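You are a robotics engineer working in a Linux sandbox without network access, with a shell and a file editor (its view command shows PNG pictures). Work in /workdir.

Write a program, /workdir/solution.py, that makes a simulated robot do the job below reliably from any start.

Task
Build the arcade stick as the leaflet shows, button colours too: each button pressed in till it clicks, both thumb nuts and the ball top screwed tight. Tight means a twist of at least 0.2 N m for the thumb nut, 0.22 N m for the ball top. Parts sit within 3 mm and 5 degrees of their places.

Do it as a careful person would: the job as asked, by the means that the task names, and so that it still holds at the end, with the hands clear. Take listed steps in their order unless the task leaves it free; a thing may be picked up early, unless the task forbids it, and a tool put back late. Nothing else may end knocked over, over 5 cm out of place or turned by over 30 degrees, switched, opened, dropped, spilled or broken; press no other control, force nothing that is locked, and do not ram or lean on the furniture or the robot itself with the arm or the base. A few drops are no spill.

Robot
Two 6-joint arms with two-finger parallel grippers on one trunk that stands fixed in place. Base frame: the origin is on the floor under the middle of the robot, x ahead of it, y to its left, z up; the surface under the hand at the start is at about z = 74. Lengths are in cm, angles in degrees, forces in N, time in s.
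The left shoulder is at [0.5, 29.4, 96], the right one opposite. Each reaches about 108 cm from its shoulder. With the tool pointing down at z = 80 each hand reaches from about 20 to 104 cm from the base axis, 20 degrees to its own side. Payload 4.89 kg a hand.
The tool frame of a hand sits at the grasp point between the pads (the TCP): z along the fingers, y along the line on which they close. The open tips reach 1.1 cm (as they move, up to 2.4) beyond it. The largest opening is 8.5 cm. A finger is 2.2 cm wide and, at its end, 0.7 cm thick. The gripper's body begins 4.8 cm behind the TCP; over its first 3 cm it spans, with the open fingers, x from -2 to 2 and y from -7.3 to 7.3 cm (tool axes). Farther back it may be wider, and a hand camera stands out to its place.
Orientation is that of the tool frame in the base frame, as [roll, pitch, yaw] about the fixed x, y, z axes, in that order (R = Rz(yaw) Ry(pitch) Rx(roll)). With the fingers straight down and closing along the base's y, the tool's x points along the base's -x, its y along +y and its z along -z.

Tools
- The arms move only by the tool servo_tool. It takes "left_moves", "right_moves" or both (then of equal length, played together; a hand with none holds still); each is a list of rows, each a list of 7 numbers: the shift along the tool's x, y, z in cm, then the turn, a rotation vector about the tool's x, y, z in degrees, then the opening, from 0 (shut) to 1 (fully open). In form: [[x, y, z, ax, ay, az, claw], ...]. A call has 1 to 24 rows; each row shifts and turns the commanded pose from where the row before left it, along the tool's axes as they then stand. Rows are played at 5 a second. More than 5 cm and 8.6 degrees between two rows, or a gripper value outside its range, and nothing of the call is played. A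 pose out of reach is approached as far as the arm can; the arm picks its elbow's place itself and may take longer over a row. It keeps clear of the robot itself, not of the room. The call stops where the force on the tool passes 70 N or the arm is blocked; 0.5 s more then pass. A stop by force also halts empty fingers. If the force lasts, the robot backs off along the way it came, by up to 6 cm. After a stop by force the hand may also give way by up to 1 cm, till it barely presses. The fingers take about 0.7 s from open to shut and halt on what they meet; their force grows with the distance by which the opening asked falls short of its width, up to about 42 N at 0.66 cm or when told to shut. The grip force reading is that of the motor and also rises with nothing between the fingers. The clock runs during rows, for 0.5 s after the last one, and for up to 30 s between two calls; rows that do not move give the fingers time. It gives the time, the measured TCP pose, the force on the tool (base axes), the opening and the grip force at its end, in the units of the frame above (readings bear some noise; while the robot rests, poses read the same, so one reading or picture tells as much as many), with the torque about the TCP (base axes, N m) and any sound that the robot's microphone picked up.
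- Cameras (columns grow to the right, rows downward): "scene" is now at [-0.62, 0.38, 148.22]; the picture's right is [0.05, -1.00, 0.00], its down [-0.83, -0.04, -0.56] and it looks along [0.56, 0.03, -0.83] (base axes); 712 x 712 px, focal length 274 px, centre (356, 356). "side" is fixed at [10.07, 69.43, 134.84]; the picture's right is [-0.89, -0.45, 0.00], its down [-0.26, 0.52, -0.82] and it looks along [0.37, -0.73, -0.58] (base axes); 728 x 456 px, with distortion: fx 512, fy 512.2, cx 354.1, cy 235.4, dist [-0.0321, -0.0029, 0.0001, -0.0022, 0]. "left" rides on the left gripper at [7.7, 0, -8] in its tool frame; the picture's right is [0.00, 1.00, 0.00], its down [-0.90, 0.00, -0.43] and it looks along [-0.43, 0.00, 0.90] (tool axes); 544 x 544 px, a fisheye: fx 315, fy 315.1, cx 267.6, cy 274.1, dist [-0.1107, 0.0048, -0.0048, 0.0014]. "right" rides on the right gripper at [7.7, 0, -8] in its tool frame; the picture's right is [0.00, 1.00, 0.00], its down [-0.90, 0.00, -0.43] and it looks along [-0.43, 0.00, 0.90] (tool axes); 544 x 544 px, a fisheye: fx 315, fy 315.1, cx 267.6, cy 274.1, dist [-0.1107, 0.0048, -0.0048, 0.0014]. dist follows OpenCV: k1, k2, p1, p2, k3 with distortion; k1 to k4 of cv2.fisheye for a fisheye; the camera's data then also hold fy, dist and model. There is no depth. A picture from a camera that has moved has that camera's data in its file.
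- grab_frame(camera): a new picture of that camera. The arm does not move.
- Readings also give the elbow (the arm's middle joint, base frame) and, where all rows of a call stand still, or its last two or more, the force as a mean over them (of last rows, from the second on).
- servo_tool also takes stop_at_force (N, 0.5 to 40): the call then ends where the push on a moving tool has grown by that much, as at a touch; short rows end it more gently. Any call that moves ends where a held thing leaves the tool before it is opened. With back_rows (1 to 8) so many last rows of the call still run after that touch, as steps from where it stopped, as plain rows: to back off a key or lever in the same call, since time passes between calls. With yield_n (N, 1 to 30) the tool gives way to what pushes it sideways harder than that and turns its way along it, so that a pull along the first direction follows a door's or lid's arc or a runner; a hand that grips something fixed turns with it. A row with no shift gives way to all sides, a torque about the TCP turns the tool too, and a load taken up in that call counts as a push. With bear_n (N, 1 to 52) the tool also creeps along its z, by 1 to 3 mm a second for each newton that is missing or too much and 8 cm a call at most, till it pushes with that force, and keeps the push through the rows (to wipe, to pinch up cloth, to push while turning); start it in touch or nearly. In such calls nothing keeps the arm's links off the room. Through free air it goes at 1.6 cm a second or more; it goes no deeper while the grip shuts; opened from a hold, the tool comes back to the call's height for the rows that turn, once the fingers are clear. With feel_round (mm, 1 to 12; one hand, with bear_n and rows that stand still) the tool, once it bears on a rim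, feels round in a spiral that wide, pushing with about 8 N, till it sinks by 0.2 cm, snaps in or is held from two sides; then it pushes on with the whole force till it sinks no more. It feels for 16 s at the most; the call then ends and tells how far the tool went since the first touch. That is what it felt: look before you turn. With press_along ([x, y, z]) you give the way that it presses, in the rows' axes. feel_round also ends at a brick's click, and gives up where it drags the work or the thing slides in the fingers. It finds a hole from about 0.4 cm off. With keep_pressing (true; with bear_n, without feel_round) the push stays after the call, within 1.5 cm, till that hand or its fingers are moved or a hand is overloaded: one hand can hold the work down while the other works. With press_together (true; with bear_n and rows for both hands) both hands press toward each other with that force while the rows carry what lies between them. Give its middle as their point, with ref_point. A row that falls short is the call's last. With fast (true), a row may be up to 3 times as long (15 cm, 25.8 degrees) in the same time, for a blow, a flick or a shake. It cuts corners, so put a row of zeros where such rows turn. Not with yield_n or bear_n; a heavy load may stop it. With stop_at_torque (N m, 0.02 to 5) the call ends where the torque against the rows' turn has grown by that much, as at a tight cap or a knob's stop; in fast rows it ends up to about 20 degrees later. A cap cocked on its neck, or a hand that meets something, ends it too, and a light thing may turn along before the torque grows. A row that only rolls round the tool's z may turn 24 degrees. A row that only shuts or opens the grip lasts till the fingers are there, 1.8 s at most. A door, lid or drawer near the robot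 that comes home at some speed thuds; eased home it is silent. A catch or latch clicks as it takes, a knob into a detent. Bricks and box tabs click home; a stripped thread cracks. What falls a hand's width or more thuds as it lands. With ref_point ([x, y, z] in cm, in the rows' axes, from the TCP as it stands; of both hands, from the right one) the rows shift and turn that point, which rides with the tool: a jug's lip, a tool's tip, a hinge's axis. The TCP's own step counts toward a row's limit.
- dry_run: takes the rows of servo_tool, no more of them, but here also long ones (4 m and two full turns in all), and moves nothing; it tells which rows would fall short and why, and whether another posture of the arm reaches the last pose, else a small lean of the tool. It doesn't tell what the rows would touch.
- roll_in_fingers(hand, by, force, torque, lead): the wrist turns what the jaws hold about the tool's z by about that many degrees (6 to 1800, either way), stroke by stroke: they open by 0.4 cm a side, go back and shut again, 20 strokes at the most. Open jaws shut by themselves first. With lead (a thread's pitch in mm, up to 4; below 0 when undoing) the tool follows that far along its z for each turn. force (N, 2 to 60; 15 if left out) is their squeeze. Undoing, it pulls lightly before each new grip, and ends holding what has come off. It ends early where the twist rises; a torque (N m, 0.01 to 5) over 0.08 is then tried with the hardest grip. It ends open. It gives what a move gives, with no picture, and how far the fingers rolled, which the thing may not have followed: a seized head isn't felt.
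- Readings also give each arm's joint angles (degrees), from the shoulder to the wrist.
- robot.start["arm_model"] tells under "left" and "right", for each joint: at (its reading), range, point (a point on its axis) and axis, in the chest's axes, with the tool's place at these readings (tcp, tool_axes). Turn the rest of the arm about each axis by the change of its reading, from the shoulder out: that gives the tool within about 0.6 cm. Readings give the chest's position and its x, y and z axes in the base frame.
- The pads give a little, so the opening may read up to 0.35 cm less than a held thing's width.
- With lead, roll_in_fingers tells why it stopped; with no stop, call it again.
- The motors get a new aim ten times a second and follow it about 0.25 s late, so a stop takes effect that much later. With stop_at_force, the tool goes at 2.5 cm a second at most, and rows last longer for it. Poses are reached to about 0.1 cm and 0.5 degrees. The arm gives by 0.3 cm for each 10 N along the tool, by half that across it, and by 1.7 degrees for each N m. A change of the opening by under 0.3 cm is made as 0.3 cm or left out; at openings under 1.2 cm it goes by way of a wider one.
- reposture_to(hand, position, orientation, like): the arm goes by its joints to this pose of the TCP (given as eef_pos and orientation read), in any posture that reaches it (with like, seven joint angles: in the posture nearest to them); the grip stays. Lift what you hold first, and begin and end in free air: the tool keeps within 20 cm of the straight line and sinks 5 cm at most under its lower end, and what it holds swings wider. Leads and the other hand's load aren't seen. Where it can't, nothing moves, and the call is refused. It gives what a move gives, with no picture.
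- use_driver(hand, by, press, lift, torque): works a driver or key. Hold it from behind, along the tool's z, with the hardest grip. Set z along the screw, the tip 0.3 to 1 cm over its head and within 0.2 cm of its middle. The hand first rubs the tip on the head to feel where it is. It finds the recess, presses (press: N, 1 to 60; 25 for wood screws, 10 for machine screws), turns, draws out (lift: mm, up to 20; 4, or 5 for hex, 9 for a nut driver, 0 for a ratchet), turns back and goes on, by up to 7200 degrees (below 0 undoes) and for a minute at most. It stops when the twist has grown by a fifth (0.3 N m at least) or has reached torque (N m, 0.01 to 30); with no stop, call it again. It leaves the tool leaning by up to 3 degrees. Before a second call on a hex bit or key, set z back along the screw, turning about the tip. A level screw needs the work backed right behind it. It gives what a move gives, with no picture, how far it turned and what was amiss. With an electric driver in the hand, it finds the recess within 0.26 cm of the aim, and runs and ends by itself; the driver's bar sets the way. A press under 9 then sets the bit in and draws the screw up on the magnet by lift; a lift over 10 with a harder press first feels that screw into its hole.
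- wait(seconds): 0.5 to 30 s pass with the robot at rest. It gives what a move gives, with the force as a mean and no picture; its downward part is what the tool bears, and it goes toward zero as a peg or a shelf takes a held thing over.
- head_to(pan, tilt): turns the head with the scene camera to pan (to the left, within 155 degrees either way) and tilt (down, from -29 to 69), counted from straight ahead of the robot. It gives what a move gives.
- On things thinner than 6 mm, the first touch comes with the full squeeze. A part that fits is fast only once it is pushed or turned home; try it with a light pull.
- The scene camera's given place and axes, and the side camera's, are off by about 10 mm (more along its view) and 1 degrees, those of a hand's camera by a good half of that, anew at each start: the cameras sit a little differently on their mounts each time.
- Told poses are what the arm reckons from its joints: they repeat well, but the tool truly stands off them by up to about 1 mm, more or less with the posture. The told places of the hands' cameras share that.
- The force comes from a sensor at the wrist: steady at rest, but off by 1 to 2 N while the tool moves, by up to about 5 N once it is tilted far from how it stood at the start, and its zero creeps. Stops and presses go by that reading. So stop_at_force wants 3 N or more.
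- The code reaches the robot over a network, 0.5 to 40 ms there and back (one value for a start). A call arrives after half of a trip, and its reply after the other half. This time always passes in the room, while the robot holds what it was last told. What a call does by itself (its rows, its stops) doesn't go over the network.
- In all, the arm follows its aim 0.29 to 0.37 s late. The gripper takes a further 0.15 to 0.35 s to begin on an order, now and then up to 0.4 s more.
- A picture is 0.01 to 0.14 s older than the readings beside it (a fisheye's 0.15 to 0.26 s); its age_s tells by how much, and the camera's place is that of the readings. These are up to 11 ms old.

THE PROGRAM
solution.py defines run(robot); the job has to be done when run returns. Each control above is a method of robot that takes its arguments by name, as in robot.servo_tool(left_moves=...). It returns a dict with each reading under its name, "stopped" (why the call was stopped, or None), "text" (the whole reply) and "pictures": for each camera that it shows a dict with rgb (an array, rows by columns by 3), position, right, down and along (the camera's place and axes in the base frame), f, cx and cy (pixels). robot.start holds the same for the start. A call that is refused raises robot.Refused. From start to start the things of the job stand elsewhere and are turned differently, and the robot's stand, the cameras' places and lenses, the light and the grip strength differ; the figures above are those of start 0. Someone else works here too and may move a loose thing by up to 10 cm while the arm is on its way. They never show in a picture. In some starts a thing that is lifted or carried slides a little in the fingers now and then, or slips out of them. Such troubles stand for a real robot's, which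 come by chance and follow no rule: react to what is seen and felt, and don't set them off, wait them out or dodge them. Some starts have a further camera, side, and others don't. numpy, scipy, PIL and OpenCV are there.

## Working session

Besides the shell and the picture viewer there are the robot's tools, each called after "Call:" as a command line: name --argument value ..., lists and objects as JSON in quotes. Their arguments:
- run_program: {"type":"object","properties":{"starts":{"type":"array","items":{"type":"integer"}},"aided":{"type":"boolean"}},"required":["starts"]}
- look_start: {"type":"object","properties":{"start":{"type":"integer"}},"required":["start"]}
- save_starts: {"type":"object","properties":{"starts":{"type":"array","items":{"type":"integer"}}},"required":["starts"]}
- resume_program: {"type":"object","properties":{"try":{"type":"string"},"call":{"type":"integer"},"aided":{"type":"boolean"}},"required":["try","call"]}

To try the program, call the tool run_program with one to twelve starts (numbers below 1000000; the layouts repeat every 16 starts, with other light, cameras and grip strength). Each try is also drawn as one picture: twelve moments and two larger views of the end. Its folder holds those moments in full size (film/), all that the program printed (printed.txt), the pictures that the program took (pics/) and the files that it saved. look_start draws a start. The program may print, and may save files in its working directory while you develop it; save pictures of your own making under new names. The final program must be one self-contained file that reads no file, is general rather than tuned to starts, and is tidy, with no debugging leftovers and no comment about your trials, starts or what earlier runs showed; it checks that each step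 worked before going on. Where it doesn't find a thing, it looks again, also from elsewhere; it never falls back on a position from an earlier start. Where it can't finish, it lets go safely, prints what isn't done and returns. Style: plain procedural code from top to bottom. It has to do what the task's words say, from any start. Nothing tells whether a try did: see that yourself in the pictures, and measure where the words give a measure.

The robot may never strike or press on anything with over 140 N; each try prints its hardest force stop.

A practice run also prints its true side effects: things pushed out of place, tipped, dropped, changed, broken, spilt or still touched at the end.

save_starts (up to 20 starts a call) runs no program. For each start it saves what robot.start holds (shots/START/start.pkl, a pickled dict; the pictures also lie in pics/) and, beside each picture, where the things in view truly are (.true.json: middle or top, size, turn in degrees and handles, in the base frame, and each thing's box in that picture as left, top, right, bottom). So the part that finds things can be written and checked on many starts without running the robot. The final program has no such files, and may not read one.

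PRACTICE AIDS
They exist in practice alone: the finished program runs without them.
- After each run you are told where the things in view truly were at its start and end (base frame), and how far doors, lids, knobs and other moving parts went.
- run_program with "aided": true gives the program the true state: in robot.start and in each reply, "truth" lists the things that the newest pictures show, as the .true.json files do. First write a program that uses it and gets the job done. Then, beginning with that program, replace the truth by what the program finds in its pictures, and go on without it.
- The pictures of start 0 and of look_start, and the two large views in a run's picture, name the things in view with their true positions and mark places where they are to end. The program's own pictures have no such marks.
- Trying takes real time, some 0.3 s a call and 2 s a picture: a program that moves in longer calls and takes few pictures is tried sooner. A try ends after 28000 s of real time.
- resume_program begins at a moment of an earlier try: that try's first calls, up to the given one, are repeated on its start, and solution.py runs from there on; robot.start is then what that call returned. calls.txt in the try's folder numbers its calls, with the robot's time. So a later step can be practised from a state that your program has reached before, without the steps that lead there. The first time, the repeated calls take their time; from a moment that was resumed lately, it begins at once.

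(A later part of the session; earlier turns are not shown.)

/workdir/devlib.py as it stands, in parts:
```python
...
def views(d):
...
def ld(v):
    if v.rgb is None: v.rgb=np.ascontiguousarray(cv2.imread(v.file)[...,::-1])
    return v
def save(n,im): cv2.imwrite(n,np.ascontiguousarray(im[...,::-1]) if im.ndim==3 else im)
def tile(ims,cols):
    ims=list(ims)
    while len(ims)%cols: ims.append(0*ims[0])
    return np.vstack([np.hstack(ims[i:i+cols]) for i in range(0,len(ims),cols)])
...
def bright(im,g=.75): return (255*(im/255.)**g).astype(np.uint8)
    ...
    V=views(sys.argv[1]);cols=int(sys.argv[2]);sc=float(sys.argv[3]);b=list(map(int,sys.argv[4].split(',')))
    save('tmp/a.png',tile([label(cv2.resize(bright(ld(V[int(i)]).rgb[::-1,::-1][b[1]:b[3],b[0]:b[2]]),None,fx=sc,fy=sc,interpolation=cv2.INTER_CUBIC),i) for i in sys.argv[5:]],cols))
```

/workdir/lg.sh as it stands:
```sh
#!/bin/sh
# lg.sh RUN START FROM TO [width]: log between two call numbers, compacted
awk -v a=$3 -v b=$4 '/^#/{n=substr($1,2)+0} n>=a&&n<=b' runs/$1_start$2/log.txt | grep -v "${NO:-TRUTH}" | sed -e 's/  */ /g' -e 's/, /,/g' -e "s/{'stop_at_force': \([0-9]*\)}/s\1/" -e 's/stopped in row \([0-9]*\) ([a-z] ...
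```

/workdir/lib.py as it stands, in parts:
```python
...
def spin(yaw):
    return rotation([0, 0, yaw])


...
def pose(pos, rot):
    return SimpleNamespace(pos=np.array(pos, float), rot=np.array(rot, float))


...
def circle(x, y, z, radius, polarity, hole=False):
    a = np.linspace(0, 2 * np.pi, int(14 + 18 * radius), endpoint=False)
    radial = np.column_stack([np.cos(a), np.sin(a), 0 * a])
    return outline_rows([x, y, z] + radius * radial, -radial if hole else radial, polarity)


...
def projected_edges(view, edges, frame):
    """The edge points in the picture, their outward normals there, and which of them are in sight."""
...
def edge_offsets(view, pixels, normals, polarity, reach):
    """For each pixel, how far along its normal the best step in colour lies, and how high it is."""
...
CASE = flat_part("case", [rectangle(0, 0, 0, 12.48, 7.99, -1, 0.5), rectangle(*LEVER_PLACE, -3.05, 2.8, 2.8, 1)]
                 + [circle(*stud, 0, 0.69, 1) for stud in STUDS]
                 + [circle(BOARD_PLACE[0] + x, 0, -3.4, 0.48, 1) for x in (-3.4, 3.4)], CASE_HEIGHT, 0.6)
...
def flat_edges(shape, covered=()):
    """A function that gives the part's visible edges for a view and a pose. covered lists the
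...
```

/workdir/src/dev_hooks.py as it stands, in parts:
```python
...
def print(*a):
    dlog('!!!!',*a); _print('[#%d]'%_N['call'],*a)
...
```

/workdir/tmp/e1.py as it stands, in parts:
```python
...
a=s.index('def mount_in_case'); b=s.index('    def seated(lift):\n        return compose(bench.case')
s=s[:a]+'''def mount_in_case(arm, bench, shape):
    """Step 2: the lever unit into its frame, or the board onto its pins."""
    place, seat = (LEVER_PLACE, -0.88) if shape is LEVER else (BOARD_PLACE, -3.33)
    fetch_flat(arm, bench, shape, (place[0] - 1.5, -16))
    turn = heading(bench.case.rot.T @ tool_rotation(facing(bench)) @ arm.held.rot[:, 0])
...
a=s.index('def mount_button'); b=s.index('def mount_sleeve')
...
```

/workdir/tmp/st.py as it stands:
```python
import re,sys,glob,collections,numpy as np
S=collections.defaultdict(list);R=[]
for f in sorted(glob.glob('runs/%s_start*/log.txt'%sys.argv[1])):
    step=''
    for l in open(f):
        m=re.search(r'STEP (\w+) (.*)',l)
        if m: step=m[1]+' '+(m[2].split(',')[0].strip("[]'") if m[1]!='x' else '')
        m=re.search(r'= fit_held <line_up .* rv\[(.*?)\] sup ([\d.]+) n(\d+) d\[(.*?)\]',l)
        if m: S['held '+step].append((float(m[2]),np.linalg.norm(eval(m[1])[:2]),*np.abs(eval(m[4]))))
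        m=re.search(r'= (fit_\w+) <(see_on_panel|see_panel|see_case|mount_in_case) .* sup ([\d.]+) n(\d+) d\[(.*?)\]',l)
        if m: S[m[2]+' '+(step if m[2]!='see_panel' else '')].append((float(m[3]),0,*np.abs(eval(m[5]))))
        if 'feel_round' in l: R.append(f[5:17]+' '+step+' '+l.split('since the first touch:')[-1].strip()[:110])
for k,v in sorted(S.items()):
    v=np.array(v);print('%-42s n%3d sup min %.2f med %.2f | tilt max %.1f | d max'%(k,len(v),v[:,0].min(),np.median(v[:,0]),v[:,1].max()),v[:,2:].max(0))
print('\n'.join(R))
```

View /workdir/runs/016_start80/film.png

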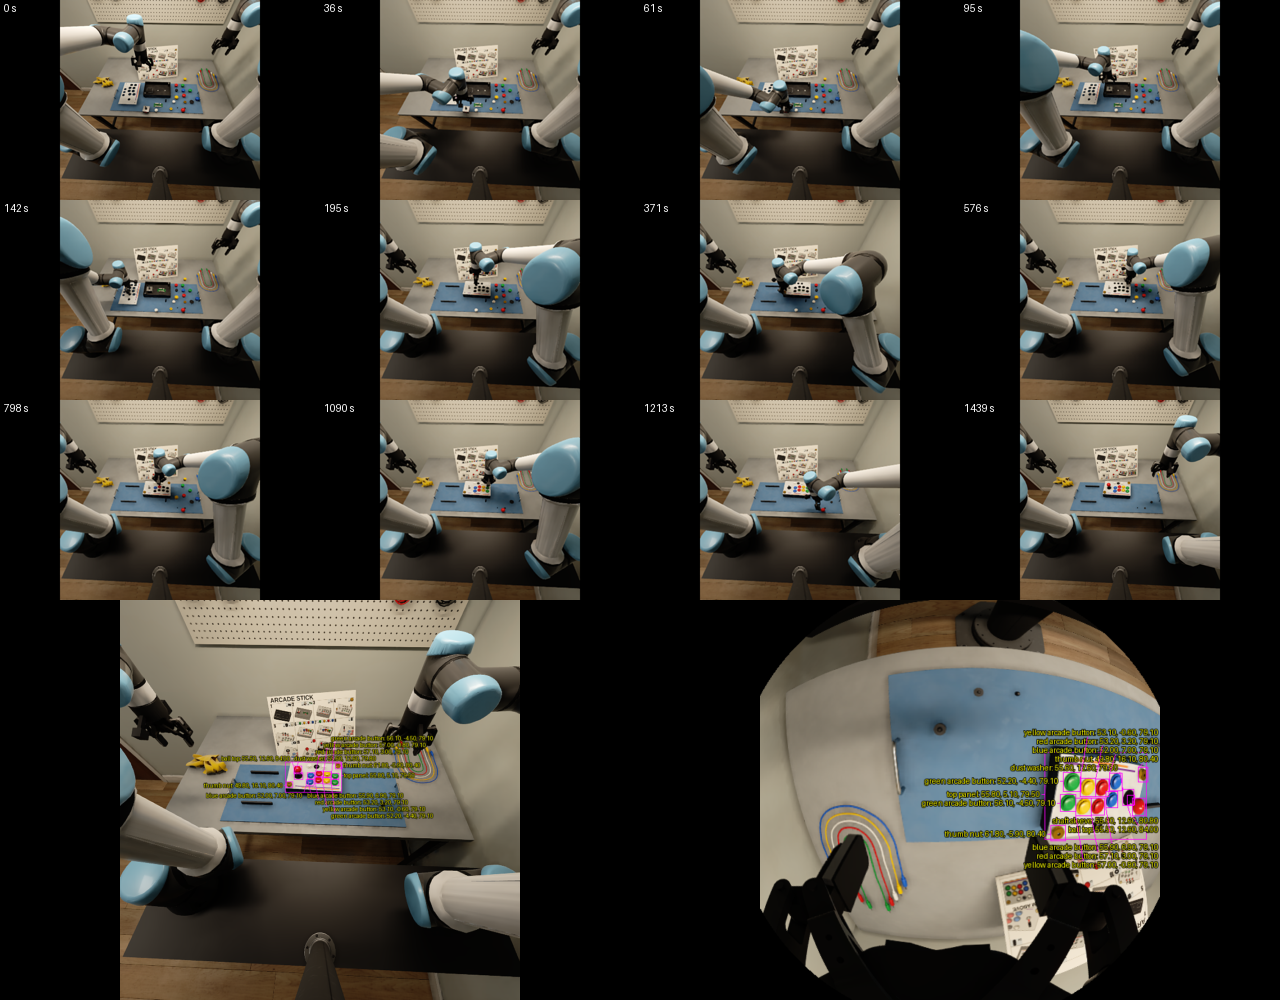

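```bash
cd /workdir && cat > tmp/tc.py <<'E'
from devlib import *
import lib
from lib import *
ims=[]
for d,i,c in (('016_start80',14,[56.03,5.04,79.3]),('016_start94',14,[50.93,10.11,79.25]),('016_start80',19,[56.03,5.04,79.3])):
    V=views('runs/'+d); v=ld(V[i]); fr=pose(c,spin(-90))
    e=flat_edges(CASE)(v,fr); px,n,seen=projected_edges(v,e,fr)
    off,h=edge_offsets(v,px[seen],n[seen],e[seen,9],2)
    im=bright(v.rgb,.6).copy()
    for p,o,hh in zip(px[seen],off,h): cv2.circle(im,tuple(np.round(p).astype(int).tolist()),1,(0,255,0) if hh>8 and abs(o)<1 else (255,0,0) if hh<=8 else (255,255,0),-1)
    ims.append(im[::-1,::-1])
save('tmp/a.png',tile(ims,3))
E
./py tmp/tc.py; python3 tmp/st.py 016
```

```text
held mount_button black                    n 12 sup min 0.38 med 0.45 | tilt max 9.2 | d max [0.15 0.08 0.03]
held mount_button blue                     n 24 sup min 0.50 med 0.60 | tilt max 2.7 | d max [0.11 0.09 0.08]
held mount_button green                    n 24 sup min 0.48 med 0.57 | tilt max 2.8 | d max [0.1  0.07 0.08]
held mount_button red                      n 24 sup min 0.47 med 0.60 | tilt max 1.9 | d max [0.11 0.08 0.06]
held mount_button white                    n 24 sup min 0.55 med 0.62 | tilt max 2.5 | d max [0.08 0.08 0.05]
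held mount_button yellow                   n 24 sup min 0.64 med 0.71 | tilt max 1.7 | d max [0.09 0.08 0.06]
held mount_sleeve                          n 12 sup min 0.44 med 0.50 | tilt max 2.4 | d max [0.06 0.06 0.03]
held mount_washer                          n 12 sup min 0.69 med 0.74 | tilt max 2.4 | d max [0.07 0.06 0.03]
held screw_on ball top                     n 12 sup min 0.72 med 0.80 | tilt max 42.5 | d max [0.11 0.07 0.04]
held screw_on thumb nut                    n 24 sup min 0.74 med 0.83 | tilt max 4.6 | d max [0.1  0.08 0.05]
mount_in_case mount_in_case encoder board  n 12 sup min 0.84 med 0.90 | tilt max 0.0 | d max [0.07 0.08 0.12]
mount_in_case mount_in_case lever unit     n 12 sup min 0.94 med 0.97 | tilt max 0.0 | d max [0.14 0.05 0.08]
see_case mount_in_case encoder board       n 36 sup min 0.59 med 0.76 | tilt max 0.0 | d max [0.17 0.27 0.08]
see_case mount_in_case lever unit          n 39 sup min 0.40 med 0.61 | tilt max 0.0 | d max [0.13 0.08 0.07]
see_case mount_panel                       n 12 sup min 0.67 med 0.72 | tilt max 0.0 | d max [0.1  0.09 0.05]
see_on_panel mount_sleeve                  n 24 sup min 0.42 med 0.54 | tilt max 0.0 | d max [0.22 0.05 0.11]
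see_on_panel mount_washer                  n 24 sup min 0.50 med 0.60 | tilt max 0.0 | d max [0.09 0.11 0.09]
see_panel                                  n240 sup min 0.83 med 0.95 | tilt max 0.0 | d max [0.37 0.17 0.07]
016_start80/ mount_in_case lever unit [0.18, 0.06, -0.91] | stopped in row 3 (left hand): it sank and bears again, or is held from two sides; the co
016_start80/ mount_in_case encoder board [0.1, -0.08, 0.0] | stopped in row 3 (left hand): it sank and bears again, or is held from two sides; the comm
016_start80/ mount_panel  [-0.27, 0.05, -0.13]
016_start80/ screw_on thumb nut [0.12, 0.03, -0.43] | stopped in row 3 (right hand): it sank and bears again, or is held from two sides; the c
016_start81/ mount_in_case lever unit [0.03, 0.01, -0.07]
016_start81/ mount_washer  [0.01, -0.11, 0.0]
016_start82/ mount_in_case lever unit [-0.08, 0.07, -0.04]
016_start82/ screw_on thumb nut [0.07, 0.03, -0.4] | stopped in row 3 (right hand): it sank and bears again, or is held from two sides; the co
016_start83/ mount_in_case lever unit [-0.11, 0.06, -0.06]
016_start83/ mount_in_case encoder board [0.0, -0.15, -0.69] | stopped in row 3 (left hand): it sank and bears again, or is held from two sides; the co
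016_start83/ screw_on thumb nut [0.09, 0.01, -0.41] | stopped in row 3 (right hand): it sank and bears again, or is held from two sides; the c
016_start85/ mount_panel  [-0.08, 0.08, -0.24]
016_start86/ mount_in_case lever unit [0.09, -0.01, -0.76] | stopped in row 3 (left hand): it sank and bears again, or is held from two sides; the c
016_start86/ screw_on thumb nut [-0.06, -0.06, 0.01] | stopped in row 3 (right hand): it sank and bears again, or is held from two sides; the 
016_start87/ mount_in_case lever unit [0.03, 0.03, -0.01]
016_start87/ screw_on thumb nut [-0.01, 0.0, -0.01] | stopped in row 3 (right hand): it sank and bears again, or is held from two sides; the c
016_start87/ mount_sleeve  [0.0, 0.14, -3.19] | stopped in row 3 (right hand): it sank and bears again, or is held from two sides; the co
016_start87/ screw_on ball top [-0.03, 0.05, -0.41]
016_start91/ mount_in_case lever unit [-0.06, -0.04, -0.01]
016_start91/ screw_on thumb nut [0.02, 0.01, -0.01] | stopped in row 3 (right hand): it sank and bears again, or is held from two sides; the c
016_start92/ mount_in_case lever unit [-0.06, 0.01, -0.02]
016_start92/ mount_in_case encoder board [-0.12, 0.07, 0.01] | stopped in row 3 (left hand): it sank and bears again, or is held from two sides; the co
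016_start93/ mount_panel  [0.01, 0.16, -0.03] | stopped in row 3 (left hand): it sank and bears again, or is held from two sides; the co
016_start93/ screw_on thumb nut [-0.08, -0.04, -0.07] | stopped in row 3 (right hand): it sank and bears again, or is held from two sides; the
016_start93/ mount_sleeve  [0.05, -0.05, -0.02]
016_start94/ mount_in_case lever unit [0.06, 0.02, -0.02]
016_start94/ mount_panel  [-0.04, 0.15, -0.18]
016_start94/ screw_on thumb nut [0.0, -0.02, -0.02] | stopped in row 3 (right hand): it sank and bears again, or is held from two sides; the c
016_start94/ mount_sleeve  [-0.22, 0.02, -3.19] | stopped in row 3 (right hand): it sank and bears again, or is held from two sides; the 
016_start94/ mount_washer  [-0.11, 0.06, -2.22] | stopped in row 3 (right hand): it sank and bears again, or is held from two sides; the 
```

View /workdir/tmp/a.png

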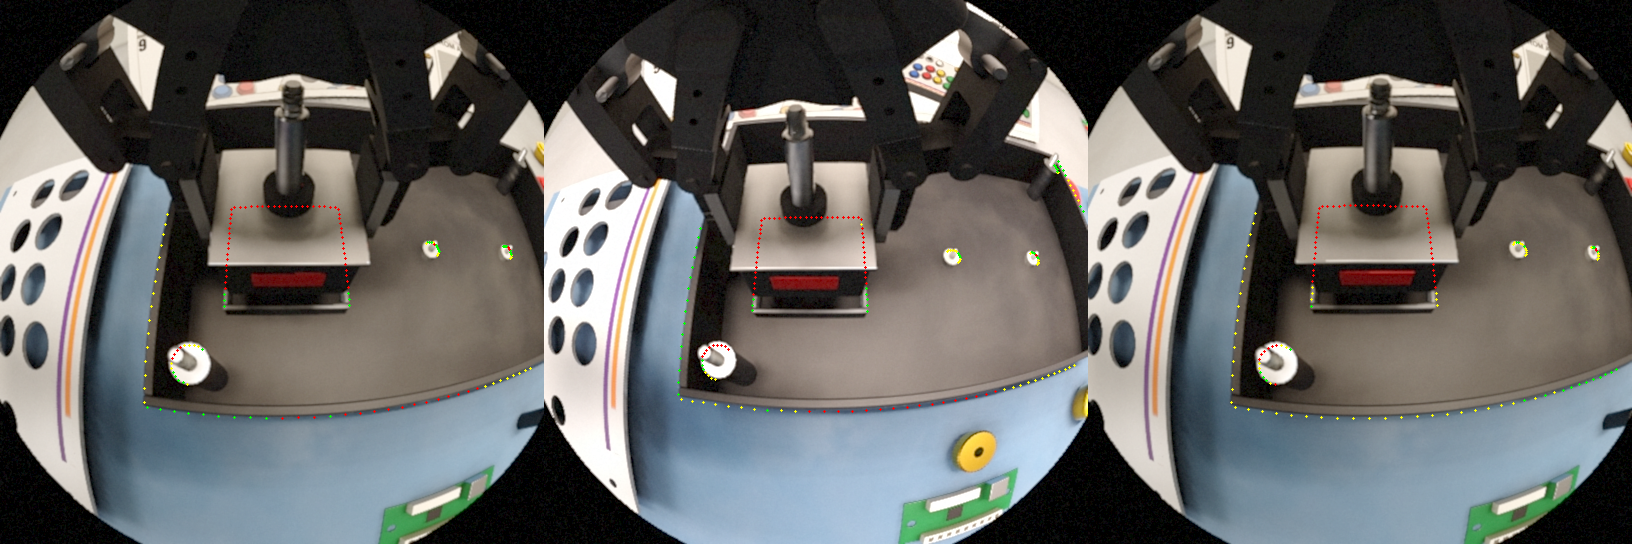

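```bash
cd /workdir && NO=XX ./lg.sh 016 80 76 135 250 | grep -v 'look_closely\|find_in_view'; grep -n "see_panel" runs/016_start80/log.txt | awk '{print $1,$6,$7,$8,$9,$10,$11,$12}' | head -8
```

```text
#76 pic 20 mount_in_case
 = fit_flat <see_case case [56.05,5.1,79.33] rv[-0.1,0.0,-89.9] sup 0.63 n154 d[-0.02,0.01,0.01]
 = fit_flat <mount_in_case lever unit [55.68,12.6,78.37] rv[-2.2,0.1,-179.7] sup 0.97 n105 d[0.13,0.0,-0.08]
#76 STEP mount_in_case ['encoder board']
 = fit_flat <fetch_flat encoder board [40.06,3.53,74.74] rv[0.1,-0.3,-89.8] sup 0.96 n345 d[0.02,0.01,0.06]
 = choose_grip <fetch_flat [40.06,5.13,77.05] rv[127.0,127.5,0.0] gap 4.3 room 0.45 cost 0.2
#86 104 L move<travel<grasp [40.06,5.13,85.61] y90 Tz -0.02 g 4.32 0.0 
#87 108 L feel_down<grasp<fetch_flat s5 [40.1,5.11,76.97] y90 g 4.32 0.1 
#88 110 L set_gap<grasp<fetch_flat [40.09,5.11,76.97] y90 g 3.6 24.2 
#89 114 L move<travel<carry [56.12,2.67,80.41] y90 Tz -0.03 g 3.6 24.0 
 TRUTH encoder board [56.1,1.1,78.7] y-90 t0
 TRUTH encoder board [56.1,1.0,78.7] y-90 t0
#90 pic 24 mount_in_case
 = fit_flat <see_case case [56.09,5.14,79.32] rv[0.0,-0.0,-89.9] sup 0.78 n54 d[0.04,0.04,-0.01]
 = fit_held <see_held_flat [56.14,1.05,78.2] rv[-0.4,-0.0,-90.0] sup 0.70 n112 d[0.04,-0.04,0.02]
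#91 115 L move<mount_in_case [56.12,2.79,80.2] y90 g 3.6 24.1 
 TRUTH encoder board [56.0,1.2,78.4] y-90 t1
#92 pic 25 mount_in_case
 = fit_flat <see_case case [56.07,5.19,79.29] rv[0.0,-0.0,-90.0] sup 0.74 n50 d[-0.03,0.06,-0.03]
 = fit_held <see_held_flat [56.1,1.2,77.96] rv[0.1,0.4,-89.8] sup 0.68 n109 d[-0.04,0.0,-0.01]
#93 116 L move<mount_in_case [56.02,2.77,79.45] y90 Tz -0.03 g 3.6 23.5 
 TRUTH encoder board [56.0,1.1,77.7] y-90 t1
#94 118 L feel_down<insert<mount_in_case s3 [56.03,2.66,78.53] y90 Tz -0.02 g 3.6 24.3 TOUCH7
 TRUTH encoder board [56.0,1.0,76.8] y-90 t0
#95 124 L press<insert<mount_in_case {'bear_n': 8,'press_along': [-0.0056737454284513005,-0.0034018894058153795,0.9999781176412229],'feel_round': 2.5} [56.14,2.6,78.16] y89 g 3.6 24.4 the left tool went since the first touch: [0.1,-0.08,0.0] | stoppe
 TRUTH encoder board [56.0,1.0,76.4] y-90 t0
 = insert <mount_in_case 75.92 goal 75.66 enough 76.21
#96 125 L press<mount_in_case {'bear_n': 10,'press_along': [-0.0056737454284513005,-0.0034018894058153795,0.9999781176412229]} [56.14,2.6,78.16] y89 F [-2.8,1.3,9.7] Tz 0.02 g 3.6 23.9 
#97 127 L set_gap<release<mount_in_case [56.13,2.61,78.16] y89 g 4.61 0.2 
#98 128 L move<release<mount_in_case [56.16,2.57,86.61] y89 Tz -0.04 g 4.61 0.1 
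#99 129 L move<mount_in_case [56.16,2.59,87.05] y89 Tz -0.03 g 8.52 0.0 
#100 pic 26 mount_in_case
 = fit_flat <see_case case [56.08,5.06,79.31] rv[0.0,0.0,-89.9] sup 0.81 n157 d[0.01,-0.13,0.01]
 = fit_flat <mount_in_case encoder board [56.1,0.99,75.92] rv[0.1,1.3,-90.2] sup 0.88 n166 d[0.02,-0.08,-0.06]
#100 STEP mount_panel []
#101 133 L move<travel<mount_panel [56.81,3.12,86.81] y-169 Tz -0.04 g 8.52 0.0 
#102 pic 27 mount_panel
 = fit_flat <see_case case [56.04,5.05,79.29] rv[-0.1,-0.0,-90.0] sup 0.79 n146 d[-0.04,-0.02,-0.02]
#106 138 L move<travel<grasp [53.66,31.3,85.61] y-79 g 7.0 0.1 
#107 142 L feel_down<grasp<mount_panel s5 [53.59,31.31,77.89] y-79 g 7.0 0.0 
#108 144 L set_gap<grasp<mount_panel [53.57,31.31,77.93] y-79 Tz 0.06 g 4.88 22.0 
 TRUTH top panel [51.6,30.4,76.6] y4 t0
#109 145 L move<mount_panel [53.59,31.29,80.92] y-79 g 4.88 22.9 
 TRUTH top panel [51.6,30.4,79.6] y4 t0
#110 pic 29 mount_panel
 = find_flat <see_held_flat top panel [51.66,30.56,79.81] rv[-0.2,-0.1,3.9] sup 0.98 n264
#111 150 L move<travel<carry [56.61,3.06,85.73] y-173 Tz -0.02 g 4.88 22.4 
 TRUTH top panel [55.8,5.1,84.4] y-90 t0
#112 pic 30 mount_panel
 = find_flat <see_held_flat top panel [55.93,5.17,84.62] rv[-0.1,-0.1,-89.8] sup 0.97 n261
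#113 152 L move<mount_panel [56.74,2.93,83.24] y-173 g 4.88 22.0 
 TRUTH top panel [56.0,4.9,81.9] y-90 t0
#114 pic 31 mount_panel
 = find_flat <see_held_flat top panel [56.04,5.03,82.11] rv[-0.1,-0.1,-89.8] sup 0.97 n263
#115 153 L move<mount_panel [56.71,2.91,82.68] y-173 g 4.88 22.5 
 TRUTH top panel [56.0,4.9,81.4] y-90 t0
#116 154 L feel_down<insert<mount_panel s3 [56.75,2.92,82.22] y-173 g 4.88 22.0 TOUCH5
 TRUTH top panel [56.0,4.9,80.9] y-90 t0
#117 173 L press<insert<mount_panel {'bear_n': 8,'press_along': [-0.0025468904408746254,-0.002555736626476276,0.999993490758504],'feel_round': 2} [56.47,2.98,80.7] [178.9,0.1,-174.8] F [0.1,2.1,7.6] Tz -0.13 g 4.88 21.9 the left tool went since the f
 TRUTH encoder board [55.7,1.1,76.4] y-92 t0; lever unit [55.5,12.6,79.3] y-1 t0; top panel [55.7,5.0,79.5] y-91 t0
 = insert <mount_panel 79.58 goal 79.39 enough 79.94
#118 174 L press<mount_panel {'bear_n': 8,'press_along': [-0.0025468904408746254,-0.002555736626476276,0.999993490758504]} [56.46,2.97,80.69] [178.9,0.2,-175.1] F [-1.3,0.7,6.4] Tz -0.03 g 4.88 21.9 
 TRUTH top panel [55.7,5.0,79.5] y-92 t0
#119 pic 32 mount_panel
 = find_flat <see_held_flat top panel [55.84,5.12,79.72] rv[-0.1,0.0,-91.6] sup 0.97 n259
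#120 176 L set_gap<release<mount_panel [56.46,2.98,80.69] [178.9,0.1,-175.2] g 6.8 0.0 
 TRUTH top panel [55.8,5.1,79.5] y-92 t0
#121 177 L move<release<mount_panel [56.41,2.89,86.6] [179.0,-0.2,-175.2] g 6.8 0.1 
#122 178 L move<release<mount_panel [56.49,3.0,86.58] y-173 Tz -0.02 g 6.8 0.0 
#123 183 L move<travel<park [47.97,51.09,104.49] y180 Tz -0.02 g 8.48 0.0 
#123 STEP take_over []
#124 186 R move<travel<take_over [55.81,5.12,93.71] y179 Tz 0.05 g 8.52 0.1 
#129 189 R move<calibrate<take_over [55.8,5.21,89.21] y126 Tz 0.02 g 8.52 0.1 
#130 pic 33 calibrate<take_over
 = find_flat <calibrate top panel [54.89,5.08,79.73] rv[-0.2,0.0,-92.3] sup 0.94 n379
#131 192 R move<calibrate<take_over [55.82,5.11,89.21] y-164 Tz 0.04 g 8.52 0.1 
#132 pic 34 calibrate<take_over
 = find_flat <calibrate top panel [55.42,4.17,79.74] rv[-0.1,-0.2,-92.4] sup 0.99 n396
#133 195 R move<calibrate<take_over [55.82,5.11,89.21] y-94 Tz 0.02 g 8.52 0.0 
#134 pic 35 calibrate<take_over
 = find_flat <calibrate top panel [56.46,4.37,79.75] rv[0.1,-0.1,-92.4] sup 0.97 n381
#135 197 R move<calibrate<take_over [57.36,8.47,89.04] [179.7,-26.8,-113.7] Tz -0.11 g 8.52 0.1 
234: panel [55.77, 5.0, 79.69] rv[0.0, -0.0, -92.2]
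271: panel [55.84, 5.09, 79.72] rv[0.0, 0.0, -92.2]
308: panel [55.78, 5.06, 79.71] rv[-0.0, 0.0, -92.3]
334: panel [55.8, 5.05, 79.71] rv[-0.0, 0.0, -92.3]
360: panel [55.81, 5.04, 79.7] rv[-0.0, 0.0, -92.3]
388: panel [55.8, 5.04, 79.7] rv[0.0, 0.0, -92.3]
420: panel [55.8, 5.04, 79.7] rv[0.0, 0.1, -92.3]
452: panel [55.81, 5.03, 79.7] rv[0.0, 0.1, -92.3]
```

```bash
cd /workdir && NO=XX ./lg.sh 016 86 136 160 220 | grep -v 'look_closely\|find_in_view' | cut -c1-220; echo ...; NO=XX ./lg.sh 016 86 198 215 220 | grep -v 'look_closely\|find_in_view'; echo; echo 89;  NO=XX ./lg.sh 016 89 158 178 200 | grep -v 'look_closely\|find_in_view'; echo 93;  NO=XX ./lg.sh 016 93 163 183 200 | grep -v 'look_closely\|find_in_view'; echo 80;  NO=XX ./lg.sh 016 80 366 390 200 | grep -v 'look_closely\|find_in_view'
```

```text
 = recognise <find_round want yellow near [33.7 3.5]: yellow thumb nut [33.85,3.54,75.24] rv[0.0,0.0,0.0] sup 0.85 n159 tilt 0 2.2s
 = choose_grip <fetch_round [33.85,3.54,77.5] rv[61.6,-169.1,-0.0] gap 4.0 room 1.51 cost 0.0
#142 180 R move<travel<grasp [33.9,3.47,85.67] y-139 g 4.04 0.0 
#143 184 R feel_down<grasp<fetch_round s5 [33.92,3.49,77.53] y-139 g 4.04 0.2 
#144 185 R set_gap<grasp<fetch_round [33.92,3.48,77.53] y-139 g 2.48 33.7 
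 TRUTH thumb nut [33.9,3.5,75.3] y-32 t2
#145 187 R move<travel<carry [36.41,6.29,85.35] y-146 g 0.0 24.4 stopped in row 6 (right hand): the held thing left the tool; the commanded pose is now the measured one
 TRUTH thumb nut [33.0,3.9,75.1] y-38 t42
!!!! thumb nut: the thumb nut slipped out of the fingers
#146 188 R set_gap<release<recover [36.42,6.32,85.32] y-146 g 0.8 0.2 
#147 189 R move<release<recover [36.43,6.29,89.33] y-146 g 0.8 0.0 
#147 STEP screw_on ['thumb nut','yellow',(-10.8,-6.3)]
 = recognise <find_round want yellow near [36.4 6.3]: None 2.1s
 = recognise <find_round want yellow near [35.3 -5. ]: yellow thumb nut [35.37,-4.97,75.28] rv[-0.0,0.0,0.0] sup 0.87 n162 tilt 0 1.9s
 = choose_grip <fetch_round [35.37,-4.97,77.5] rv[61.6,-169.1,-0.0] gap 4.0 room 1.66 cost 0.0 1.0s
#160 205 R move<travel<grasp [35.36,-4.93,85.6] y-139 g 3.96 0.1 
...
 = recognise <find_round want yellow near [38.4 12.3]: yellow thumb nut [38.44,12.36,75.38] rv[-0.0,0.0,0.0] sup 0.87 n161 tilt 0 1.9s
 = choose_grip <fetch_round [38.44,12.36,77.5] rv[76.1,-163.1,-0.0] gap 4.0 room 2.72 cost 0.0
#202 437 R move<travel<grasp [38.42,12.35,85.63] y-129 Tz 0.02 g 4.04 0.1 
#203 441 R feel_down<grasp<fetch_round s5 [38.44,12.32,77.47] y-129 Tz 0.02 g 4.04 0.1 
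#204 442 R set_gap<grasp<fetch_round [38.43,12.32,77.47] y-129 Tz 0.02 g 2.52 33.9 
 TRUTH thumb nut [38.4,12.3,75.3] y55 t0
#205 443 R move<travel<carry [38.61,12.19,85.23] y-130 g 0.0 25.9 stopped in row 5 (right hand): the held thing left the tool; the commanded pose is now the measured one
 TRUTH thumb nut [38.2,12.3,75.3] y57 t0
!!!! thumb nut: the thumb nut slipped out of the fingers
#206 444 R set_gap<release<recover [38.62,12.2,85.23] y-130 g 0.8 0.1 
#207 446 R move<release<recover [38.58,12.19,89.23] y-130 g 0.8 0.1 
#207 STEP screw_on ['thumb nut','yellow',(10.8,6.3)]
 = recognise <find_round want yellow near [38.3 12.3]: yellow thumb nut [38.3,12.36,75.28] rv[-0.0,0.0,0.0] sup 0.87 n161 tilt 0 2.0s
 = choose_grip <fetch_round [38.3,12.36,77.5] rv[76.1,-163.1,-0.0] gap 4.0 room 2.84 cost 0.0
#215 455 R move<travel<grasp [38.3,12.31,85.68] y-130 g 4.0 0.2 

89
#158 368 R move<screw_on [44.82,15.73,86.36] y-179 g 0.0 32.2 
#158 STEP screw_on ['thumb nut','yellow',(10.8,6.3)]
 = recognise <find_round want yellow near [37.3 -7. ]: yellow thumb nut [37.39,-6.94,75.23] rv[-0.0,0.0,0.0] sup 0.87 n160 tilt 0 1.6s
 = choose_grip <fetch_round [37.39,-6.94,77.38] rv[46.6,-173.9,-0.0] gap 4.0 room 2.80 cost 0.0 1.2s
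#166 378 R move<travel<grasp [37.43,-6.92,85.56] y-150 Tz 0.02 g 4.0 0.1 
#167 382 R feel_down<grasp<fetch_round s5 [37.44,-6.91,77.4] y-150 g 4.0 0.1 
 TRUTH thumb nut [38.5,-13.8,75.3] y-120 t0
#168 383 R set_gap<grasp<fetch_round [37.44,-6.91,77.41] y-150 g 0.0 30.9 
!!!! thumb nut: the fingers did not shut on the thumb nut
#169 384 R set_gap<release<recover [37.44,-6.91,77.41] y-150 g 0.8 0.2 
#170 386 R move<release<recover [37.36,-6.9,86.61] y-150 g 0.8 0.0 
#170 STEP screw_on ['thumb nut','yellow',(10.8,6.3)]
 = recognise <find_round want yellow near [37.4 -6.9]: None 1.9s
93
#163 380 R move<screw_on [39.88,20.91,86.47] y179 g 0.0 15.9 
#163 STEP screw_on ['thumb nut','yellow',(10.8,6.3)]
 = recognise <find_round want yellow near [35. 1.1]: yellow thumb nut [35.05,1.14,75.23] rv[0.0,0.0,0.0] sup 0.81 n150 tilt 0 1.8s
 = choose_grip <fetch_round [35.05,1.14,77.43] rv[15.7,-179.3,-0.0] gap 4.0 room 0.43 cost 0.0
#171 391 R move<travel<grasp [35.05,1.21,85.65] y-170 g 3.99 0.1 
#172 395 R feel_down<grasp<fetch_round s5 [35.05,1.17,77.49] y-170 g 3.99 0.1 
 TRUTH thumb nut [27.3,-3.1,75.3] y-132 t0
#173 396 R set_gap<grasp<fetch_round [35.05,1.17,77.49] y-170 g 0.0 16.5 
!!!! thumb nut: the fingers did not shut on the thumb nut
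#174 397 R set_gap<release<recover [35.05,1.17,77.49] y-170 g 0.79 0.0 
#175 399 R move<release<recover [35.03,1.15,86.68] y-170 Tz -0.02 g 0.79 0.1 
#175 STEP screw_on ['thumb nut','yellow',(10.8,6.3)]
 = recognise <find_round want yellow near [35. 1.2]: None 2.0s
80
#366 864 R move<press_button<mount_button [56.07,-4.56,84.89] y177 g 0.0 18.7 
#366 STEP mount_button ['blue',(-1.8,-3.9)]
 = recognise <find_round want blue near [ 47.5 -31.7]: blue button [47.33,-31.71,75.97] rv[-0.0,-0.0,0.0] sup 0.63 n128 tilt 0 1.2s
 = choose_grip <fetch_round [47.33,-31.71,78.41] rv[0.0,180.0,0.0] gap 4.8 room 0.20 cost 0.0
#374 873 R move<travel<grasp [47.33,-31.78,85.62] y179 Tz 0.05 g 4.85 0.1 
#375 876 R feel_down<grasp<fetch_round s5 [47.36,-31.73,79.9] y179 g 4.85 0.0 TOUCH14
!!!! blue button: a finger met something beside the button
#376 878 R set_gap<release<recover [47.34,-31.73,79.91] y179 Tz 0.02 g 5.53 0.0 
#377 879 R move<release<recover [47.29,-31.74,86.58] y179 g 5.53 0.1 
#377 STEP mount_button ['blue',(-1.8,-3.9)]
 = recognise <find_round want blue near [ 47.5 -31.7]: blue button [47.35,-31.72,75.99] rv[-0.0,-0.0,0.0] sup 0.70 n142 tilt 0 1.0s
 = choose_grip <fetch_round [47.35,-31.72,78.41] rv[127.3,127.3,0.0] gap 4.8 room 0.05 cost 0.0
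#385 888 R move<travel<grasp [47.29,-31.66,85.57] y89 Tz 0.05 g 4.85 0.0 
#386 892 R feel_down<grasp<fetch_round s5 [47.36,-31.69,78.43] y90 Tz 0.04 g 4.85 0.1 
#387 893 R set_gap<grasp<fetch_round [47.37,-31.69,78.45] y90 Tz 0.04 g 3.37 23.7 
 TRUTH blue [47.4,-31.7,76.0] y80 t1
#388 894 R move<grasp<fetch_round [47.32,-30.84,78.57] y90 g 3.37 23.8 
 TRUTH blue [47.4,-30.9,76.2] y80 t1
#389 899 R move<travel<carry [51.94,6.99,85.33] y177 Tz 0.02 g 3.37 24.2 
 TRUTH blue [52.0,7.0,82.9] y168 t1
#390 pic 74 line_up<mount_button
 = fit_flat <see_panel top panel [55.8,4.98,79.7] rv[0.0,-0.0,-92.3] sup 0.97 n132 d[-0.02,-0.08,0.02]
 = fit_held <line_up [52.02,6.99,82.91] rv[0.9,-0.3,0.1] sup 0.58 n58 d[0.05,0.0,0.05]
```

```bash
cd /workdir && grep -H "left the tool" runs/*/log.txt | sed -e 's/  */ /g' | cut -c1-150; echo; grep -H '^!!!!' runs/01[1-6]*/log.txt | grep -v 'cpu\|is built\|Not done' | sed -e 's/runs.//' -e 's/.log.txt:!!!!//' | cut -c1-110 | uniq -c
```

```text
runs/013_start48/log.txt:#34 52/56 L move<travel<carry [48.86, 12.8, 86.05] [179.9, 0.0, 177.9] F [-0.2, 0.2, 0.4] Tz -0.01 g 0.31 1.9 stopped in row 
runs/015_start74/log.txt:#180 405/799 R set_gap<grasp<stand_up [22.43, -5.37, 77.85] [167.3, -8.8, 138.2] F [0.7, -0.3, 2.0] Tz 0.04 g 0.0 28.2 stoppe
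runs/015_start77/log.txt:#431 895/1570 R move<travel<carry [30.16, 18.76, 80.61] [-179.9, -18.2, -90.3] F [0.8, 0.9, 0.4] Tz -0.01 g 0.48 2.1 stopped 
runs/016_start86/log.txt:#145 187/253 R move<travel<carry [36.41, 6.29, 85.35] [-179.9, 0.0, -146.4] F [-0.7, -0.1, -0.5] Tz -0.01 g 0.0 24.4 stopped 
runs/016_start86/log.txt:#205 443/641 R move<travel<carry [38.61, 12.19, 85.23] [-179.8, 0.1, -130.3] F [0.0, 1.1, -1.4] Tz -0.01 g 0.0 25.9 stopped i

      1 011_start32 white button: the hand did not get to its place
      1 011_start32 white button: the fingers did not shut on the small button
      3 011_start32 white button: the small button did not go in
      5 011_start34 find the case and the top panel: the case was not found
      1 011_start36 lever unit: the lever unit has been moved
      1 011_start36 white button: the hand did not get to its place
      1 011_start36 white button: the fingers did not shut on the small button
      3 011_start36 white button: the small button did not go in
      1 011_start40 lever unit: the lever unit did not go in
      1 011_start40 While clearing the hand: the hand did not get to its place
      1 011_start40 white button: the hand did not get to its place
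      1 011_start40 white button: the fingers did not shut on the small button
      3 011_start40 white button: the small button did not go in
      1 012_start48 CRASH ValueError('operands could not be broadcast together with shapes (3,) (2,) ')
      1 012_start50 CRASH ValueError('operands could not be broadcast together with shapes (3,) (2,) ')
      1 012_start52 CRASH ValueError('operands could not be broadcast together with shapes (3,) (2,) ')
      1 012_start56 CRASH ValueError('operands could not be broadcast together with shapes (3,) (2,) ')
      1 012_start58 CRASH ValueError('operands could not be broadcast together with shapes (3,) (2,) ')
      1 012_start60 CRASH ValueError('operands could not be broadcast together with shapes (3,) (2,) ')
      1 012_start61 CRASH ValueError('operands could not be broadcast together with shapes (3,) (2,) ')
      1 012_start63 CRASH ValueError('operands could not be broadcast together with shapes (3,) (2,) ')
      1 013_start48 lever unit: the lever unit slipped out of the fingers
      3 013_start48 blue button: a finger met something beside the button
      1 013_start50 white button: the fingers did not shut on the small button
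      1 013_start50 yellow button: the hand did not get to its place
      1 013_start50 While clearing the hand: the hand did not get to its place
      1 013_start50 shaft sleeve: row 5 steps farther than a row can; nothing moved
      2 013_start50 While clearing the hand: row 5 steps farther than a row can; nothing moved
      1 013_start50 shaft sleeve: row 5 steps farther than a row can; nothing moved
      2 013_start50 While clearing the hand: row 5 steps farther than a row can; nothing moved
      1 013_start50 shaft sleeve: row 5 steps farther than a row can; nothing moved
      2 013_start50 While clearing the hand: row 5 steps farther than a row can; nothing moved
      1 013_start50 shaft sleeve: row 5 steps farther than a row can; nothing moved
      2 013_start50 While clearing the hand: row 5 steps farther than a row can; nothing moved
      1 013_start50 shaft sleeve: row 5 steps farther than a row can; nothing moved
      2 013_start50 While clearing the hand: row 5 steps farther than a row can; nothing moved
      5 013_start60 blue button: a finger met something beside the button
      1 015_start64 blue button: the button is not in its hole
      4 015_start64 blue button: the hand did not get to its place
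      1 015_start66 blue button: the fingers did not shut on the button
      1 015_start68 blue button: the fingers did not shut on the button
      5 015_start69 find the small parts: the hand did not get to its place
      1 015_start71 black button: the fingers did not shut on the small button
      1 015_start74 thumb nut: the fingers did not shut on the thumb nut
      1 015_start74 green button: the fingers did not shut on the button
      5 015_start76 encoder board: a finger met something beside the encoder board
      1 015_start77 blue button: the button slipped out of the fingers
      1 015_start78 encoder board: a finger met something beside the encoder board
      1 016_start80 lever unit: the case is not where it was
      1 016_start80 blue button: a finger met something beside the button
      1 016_start82 lever unit: the lever unit has been moved
      2 016_start86 thumb nut: the thumb nut slipped out of the fingers
      1 016_start89 thumb nut: the fingers did not shut on the thumb nut
      1 016_start93 thumb nut: the fingers did not shut on the thumb nut
      1 016_start94 lever unit: the case is not where it was
```

```bash
cd /workdir && NO=XX ./lg.sh 013 48 30 60 240 | grep -v 'look_closely\|find_in_view' ; echo; NO=XX ./lg.sh 015 77 425 445 220 | grep -v 'look_closely\|find_in_view'; echo; grep -h "fit_held <see_held\|find_flat <see_held" runs/01[5-6]*/log.txt | awk '{print}' | python3 -c "
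import sys,re
import numpy as np
for l in sys.stdin:
    m=re.search(r'rv\[(.*?)\].* d\[(.*?)\]',l)
    if m and (np.abs(eval(m[2])).max()>0.2): print(l.strip())
"; grep -H "fit_held <line_up" runs/01[5-6]*/log.txt | python3 -c "
import sys,re
import numpy as np
for l in sys.stdin:
    m=re.search(r'rv\[(.*?)\].* d\[(.*?)\]',l)
    if m and (np.abs(eval(m[2])).max()>0.18): print(' '.join(l.split()))
"
```

```text
 = fit_flat <mount_in_case lever unit [34.57,13.3,77.69] rv[3.8,-1.6,174.7] sup 0.94 n203 d[-0.06,-0.01,0.16]
 = choose_grip <mount_in_case [34.57,13.3,78.33] rv[8.2,179.8,0.0] gap 6.7 room 2.44 cost 0.0
#31 44 L move<travel<grasp [34.58,13.31,85.5] y174 g 6.71 0.2 
#32 48 L feel_down<grasp<mount_in_case s5 [34.57,13.36,78.33] y174 g 6.71 0.1 
#33 50 L set_gap<grasp<mount_in_case [34.56,13.34,78.34] y174 g 5.26 26.7 
#34 52 L move<travel<carry [48.86,12.8,86.05] y177 g 0.31 1.9 stopped in row 9 (left hand): the held thing left the tool; the commanded pose is now the measured one
 TRUTH lever unit [41.4,12.2,78.6] y-2 t0
!!!! lever unit: the lever unit slipped out of the fingers
 = fit_flat <mount_in_case lever unit [41.35,12.2,77.71] rv[4.0,-1.9,177.4] sup 0.88 n189 d[-0.06,-0.05,0.18]
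 = choose_grip <mount_in_case [41.35,12.2,78.35] rv[130.0,124.5,0.0] gap 6.7 room 0.78 cost 0.0
#43 62 L move<travel<grasp [41.33,12.17,85.54] y87 g 6.71 0.1 
#44 66 L feel_down<grasp<mount_in_case s5 [41.32,12.16,78.37] y87 g 6.71 0.0 
#45 68 L set_gap<grasp<mount_in_case [41.34,12.16,78.39] y87 g 5.26 26.2 
 TRUTH lever unit [41.3,12.2,78.6] y-2 t0
#46 73 L move<travel<carry [55.54,12.51,81.29] y179 Tz 0.02 g 5.26 26.9 
 TRUTH lever unit [55.5,12.5,81.6] y90 t0
#47 pic 17 mount_in_case
 = fit_flat <see_case case [55.83,5.05,79.2] rv[0.0,0.0,-90.6] sup 0.56 n94 d[-0.06,0.04,-0.05]
 = fit_held <see_held_flat [55.57,12.56,80.57] rv[-0.7,0.5,-90.8] sup 0.88 n84 d[0.07,0.05,-0.03]
#48 74 L move<mount_in_case [55.33,12.46,81.01] [179.6,0.8,179.2] g 5.26 26.5 
 TRUTH lever unit [55.3,12.5,81.3] y90 t1
#49 pic 18 mount_in_case
 = fit_flat <see_case case [55.83,5.05,79.19] rv[0.1,0.1,-90.6] sup 0.55 n90 d[0.0,-0.0,-0.0]
 = fit_held <see_held_flat [55.37,12.54,80.29] rv[0.1,0.5,-90.8] sup 0.87 n82 d[0.01,0.03,-0.0]
#50 75 L move<mount_in_case [55.39,12.48,80.24] [179.9,1.2,179.6] g 5.26 26.4 
 TRUTH lever unit [55.4,12.5,80.5] y90 t1
#51 77 L feel_down<insert<mount_in_case s3 [55.42,12.49,79.12] [179.9,1.1,179.6] g 5.26 26.3 TOUCH8
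 TRUTH lever unit [55.4,12.5,79.4] y90 t1
 = insert <mount_in_case 78.40 goal 78.01 enough 78.56
#52 79 L press<mount_in_case {'bear_n': 10} [55.44,12.48,79.1] [179.9,0.9,179.6] F [-0.4,0.9,8.0] g 5.26 26.6 
#53 81 L set_gap<release<mount_in_case [55.43,12.48,79.11] [180.0,0.8,179.6] Tz 0.02 g 6.32 0.1 
 TRUTH lever unit [55.5,12.5,79.3] y90 t0
#54 82 L move<release<mount_in_case [55.46,12.47,86.52] [180.0,0.8,179.6] Tz -0.04 g 6.32 0.0 
#55 84 L move<mount_in_case [55.43,12.49,87.02] [180.0,0.8,179.6] Tz -0.03 g 8.5 0.1 
#56 pic 19 mount_in_case
 = fit_flat <see_case case [55.86,5.05,79.19] rv[0.0,0.1,-90.5] sup 0.60 n155 d[0.03,0.0,-0.0]
 = fit_flat <mount_in_case lever unit [55.49,12.54,78.28] rv[-0.7,0.6,-90.6] sup 0.96 n104 d[0.07,-0.02,-0.03]

#425 dry reaches<choose_grip<stand_up right hand would fall short: row 2 (row 2: the arm would meet the robot's body; short by 1.7 cm and 0.0 degrees; no clear posture 
#426 dry reaches<choose_grip<stand_up right hand would fall short: row 4 (row 4: the arm would meet the robot's body; short by 1.7 cm and 0.0 degrees; no clear posture 
 = choose_grip <stand_up [26.69,-24.51,78.03] rv[42.1,-156.9,6.7] gap 4.8 room 1.23 cost 0.5
#428 884 R move<travel<grasp [26.73,-24.56,85.64] [-180.0,-18.2,-150.1] g 4.85 0.0 
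#429 888 R feel_down<grasp<stand_up s5 [26.72,-24.58,78.05] [179.9,-18.2,-150.1] g 4.85 0.1 
#430 890 R set_gap<grasp<stand_up [26.74,-24.56,78.09] [179.8,-18.3,-150.0] F [-0.3,0.1,4.1] g 3.41 24.8 
 TRUTH blue [26.2,-24.9,76.0] y-131 t1
#431 895 R move<travel<carry [30.16,18.76,80.61] [-179.9,-18.2,-90.3] g 0.48 2.1 stopped in row 21 (right hand): the held thing left the tool; the commanded pose is now the measured one
 TRUTH blue [30.1,17.8,76.0] y-65 t0
!!!! blue button: the button slipped out of the fingers
#432 896 R set_gap<release<recover [30.16,18.76,80.6] [-179.9,-18.2,-90.3] g 1.15 0.1 
#433 897 R move<release<recover [30.15,18.78,86.62] [-179.9,-18.2,-90.3] g 1.15 0.0 
#433 STEP mount_button ['blue',(-1.8,-3.9)]
 = recognise <find_round want blue near [30.1 17.9]: blue button [30.1,17.78,76.08] rv[0.0,0.0,0.0] sup 0.64 n130 tilt 0 1.0s
 = choose_grip <fetch_round [30.1,17.78,78.43] rv[90.0,-155.9,-0.0] gap 4.8 room 1.29 cost 0.0
#441 905 R move<travel<grasp [30.11,17.81,85.57] y-119 Tz 0.02 g 4.8 0.1 
#442 909 R feel_down<grasp<fetch_round s5 [30.09,17.78,78.42] y-120 g 4.8 0.0 
#443 911 R set_gap<grasp<fetch_round [30.09,17.78,78.41] y-120 g 3.41 24.4 
#444 915 R move<travel<carry [42.11,11.75,85.13] y-180 Tz 0.02 g 3.41 24.5 
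 TRUTH blue [42.1,11.8,82.8] y-125 t0
#445 pic 75 line_up<mount_button
 = fit_flat <see_panel top panel [46.01,9.99,79.71] rv[0.0,-0.1,-90.3] sup 0.95 n136 d[-0.01,-0.02,0.01]
 = fit_held <line_up [42.17,11.71,82.78] rv[-0.3,-1.1,-0.0] sup 0.54 n55 d[0.05,-0.04,0.06]

runs/015_start64/log.txt: = fit_held <line_up [55.6, 6.73, 82.9] rv[-0.2, 4.8, 0.0] sup 0.39 n37 d[-0.23, -0.0, 0.01] 0.1s
runs/015_start71/log.txt: = fit_held <line_up [52.24, -0.9, 82.46] rv[0.3, -0.8, 0.0] sup 0.83 n63 d[0.02, -0.02, -0.24] 0.1s
```

```bash
cd /workdir && grep -ho "heard[^|]*" runs/016*/log.txt | sed -e 's/[0-9.]\+/N/g' | sort | uniq -c | sort -rn | head -20; grep -H "heard" runs/016*/log.txt | grep -v "press<press_button" | sed -e 's/  */ /g' | awk '{printf "%s %s ", $1,$4; sub(/.*heard/,"heard"); print}' | cut -c1-170 | sed -e 's/runs.016_//' | head -60
```

```text
    132 heard: snap
```

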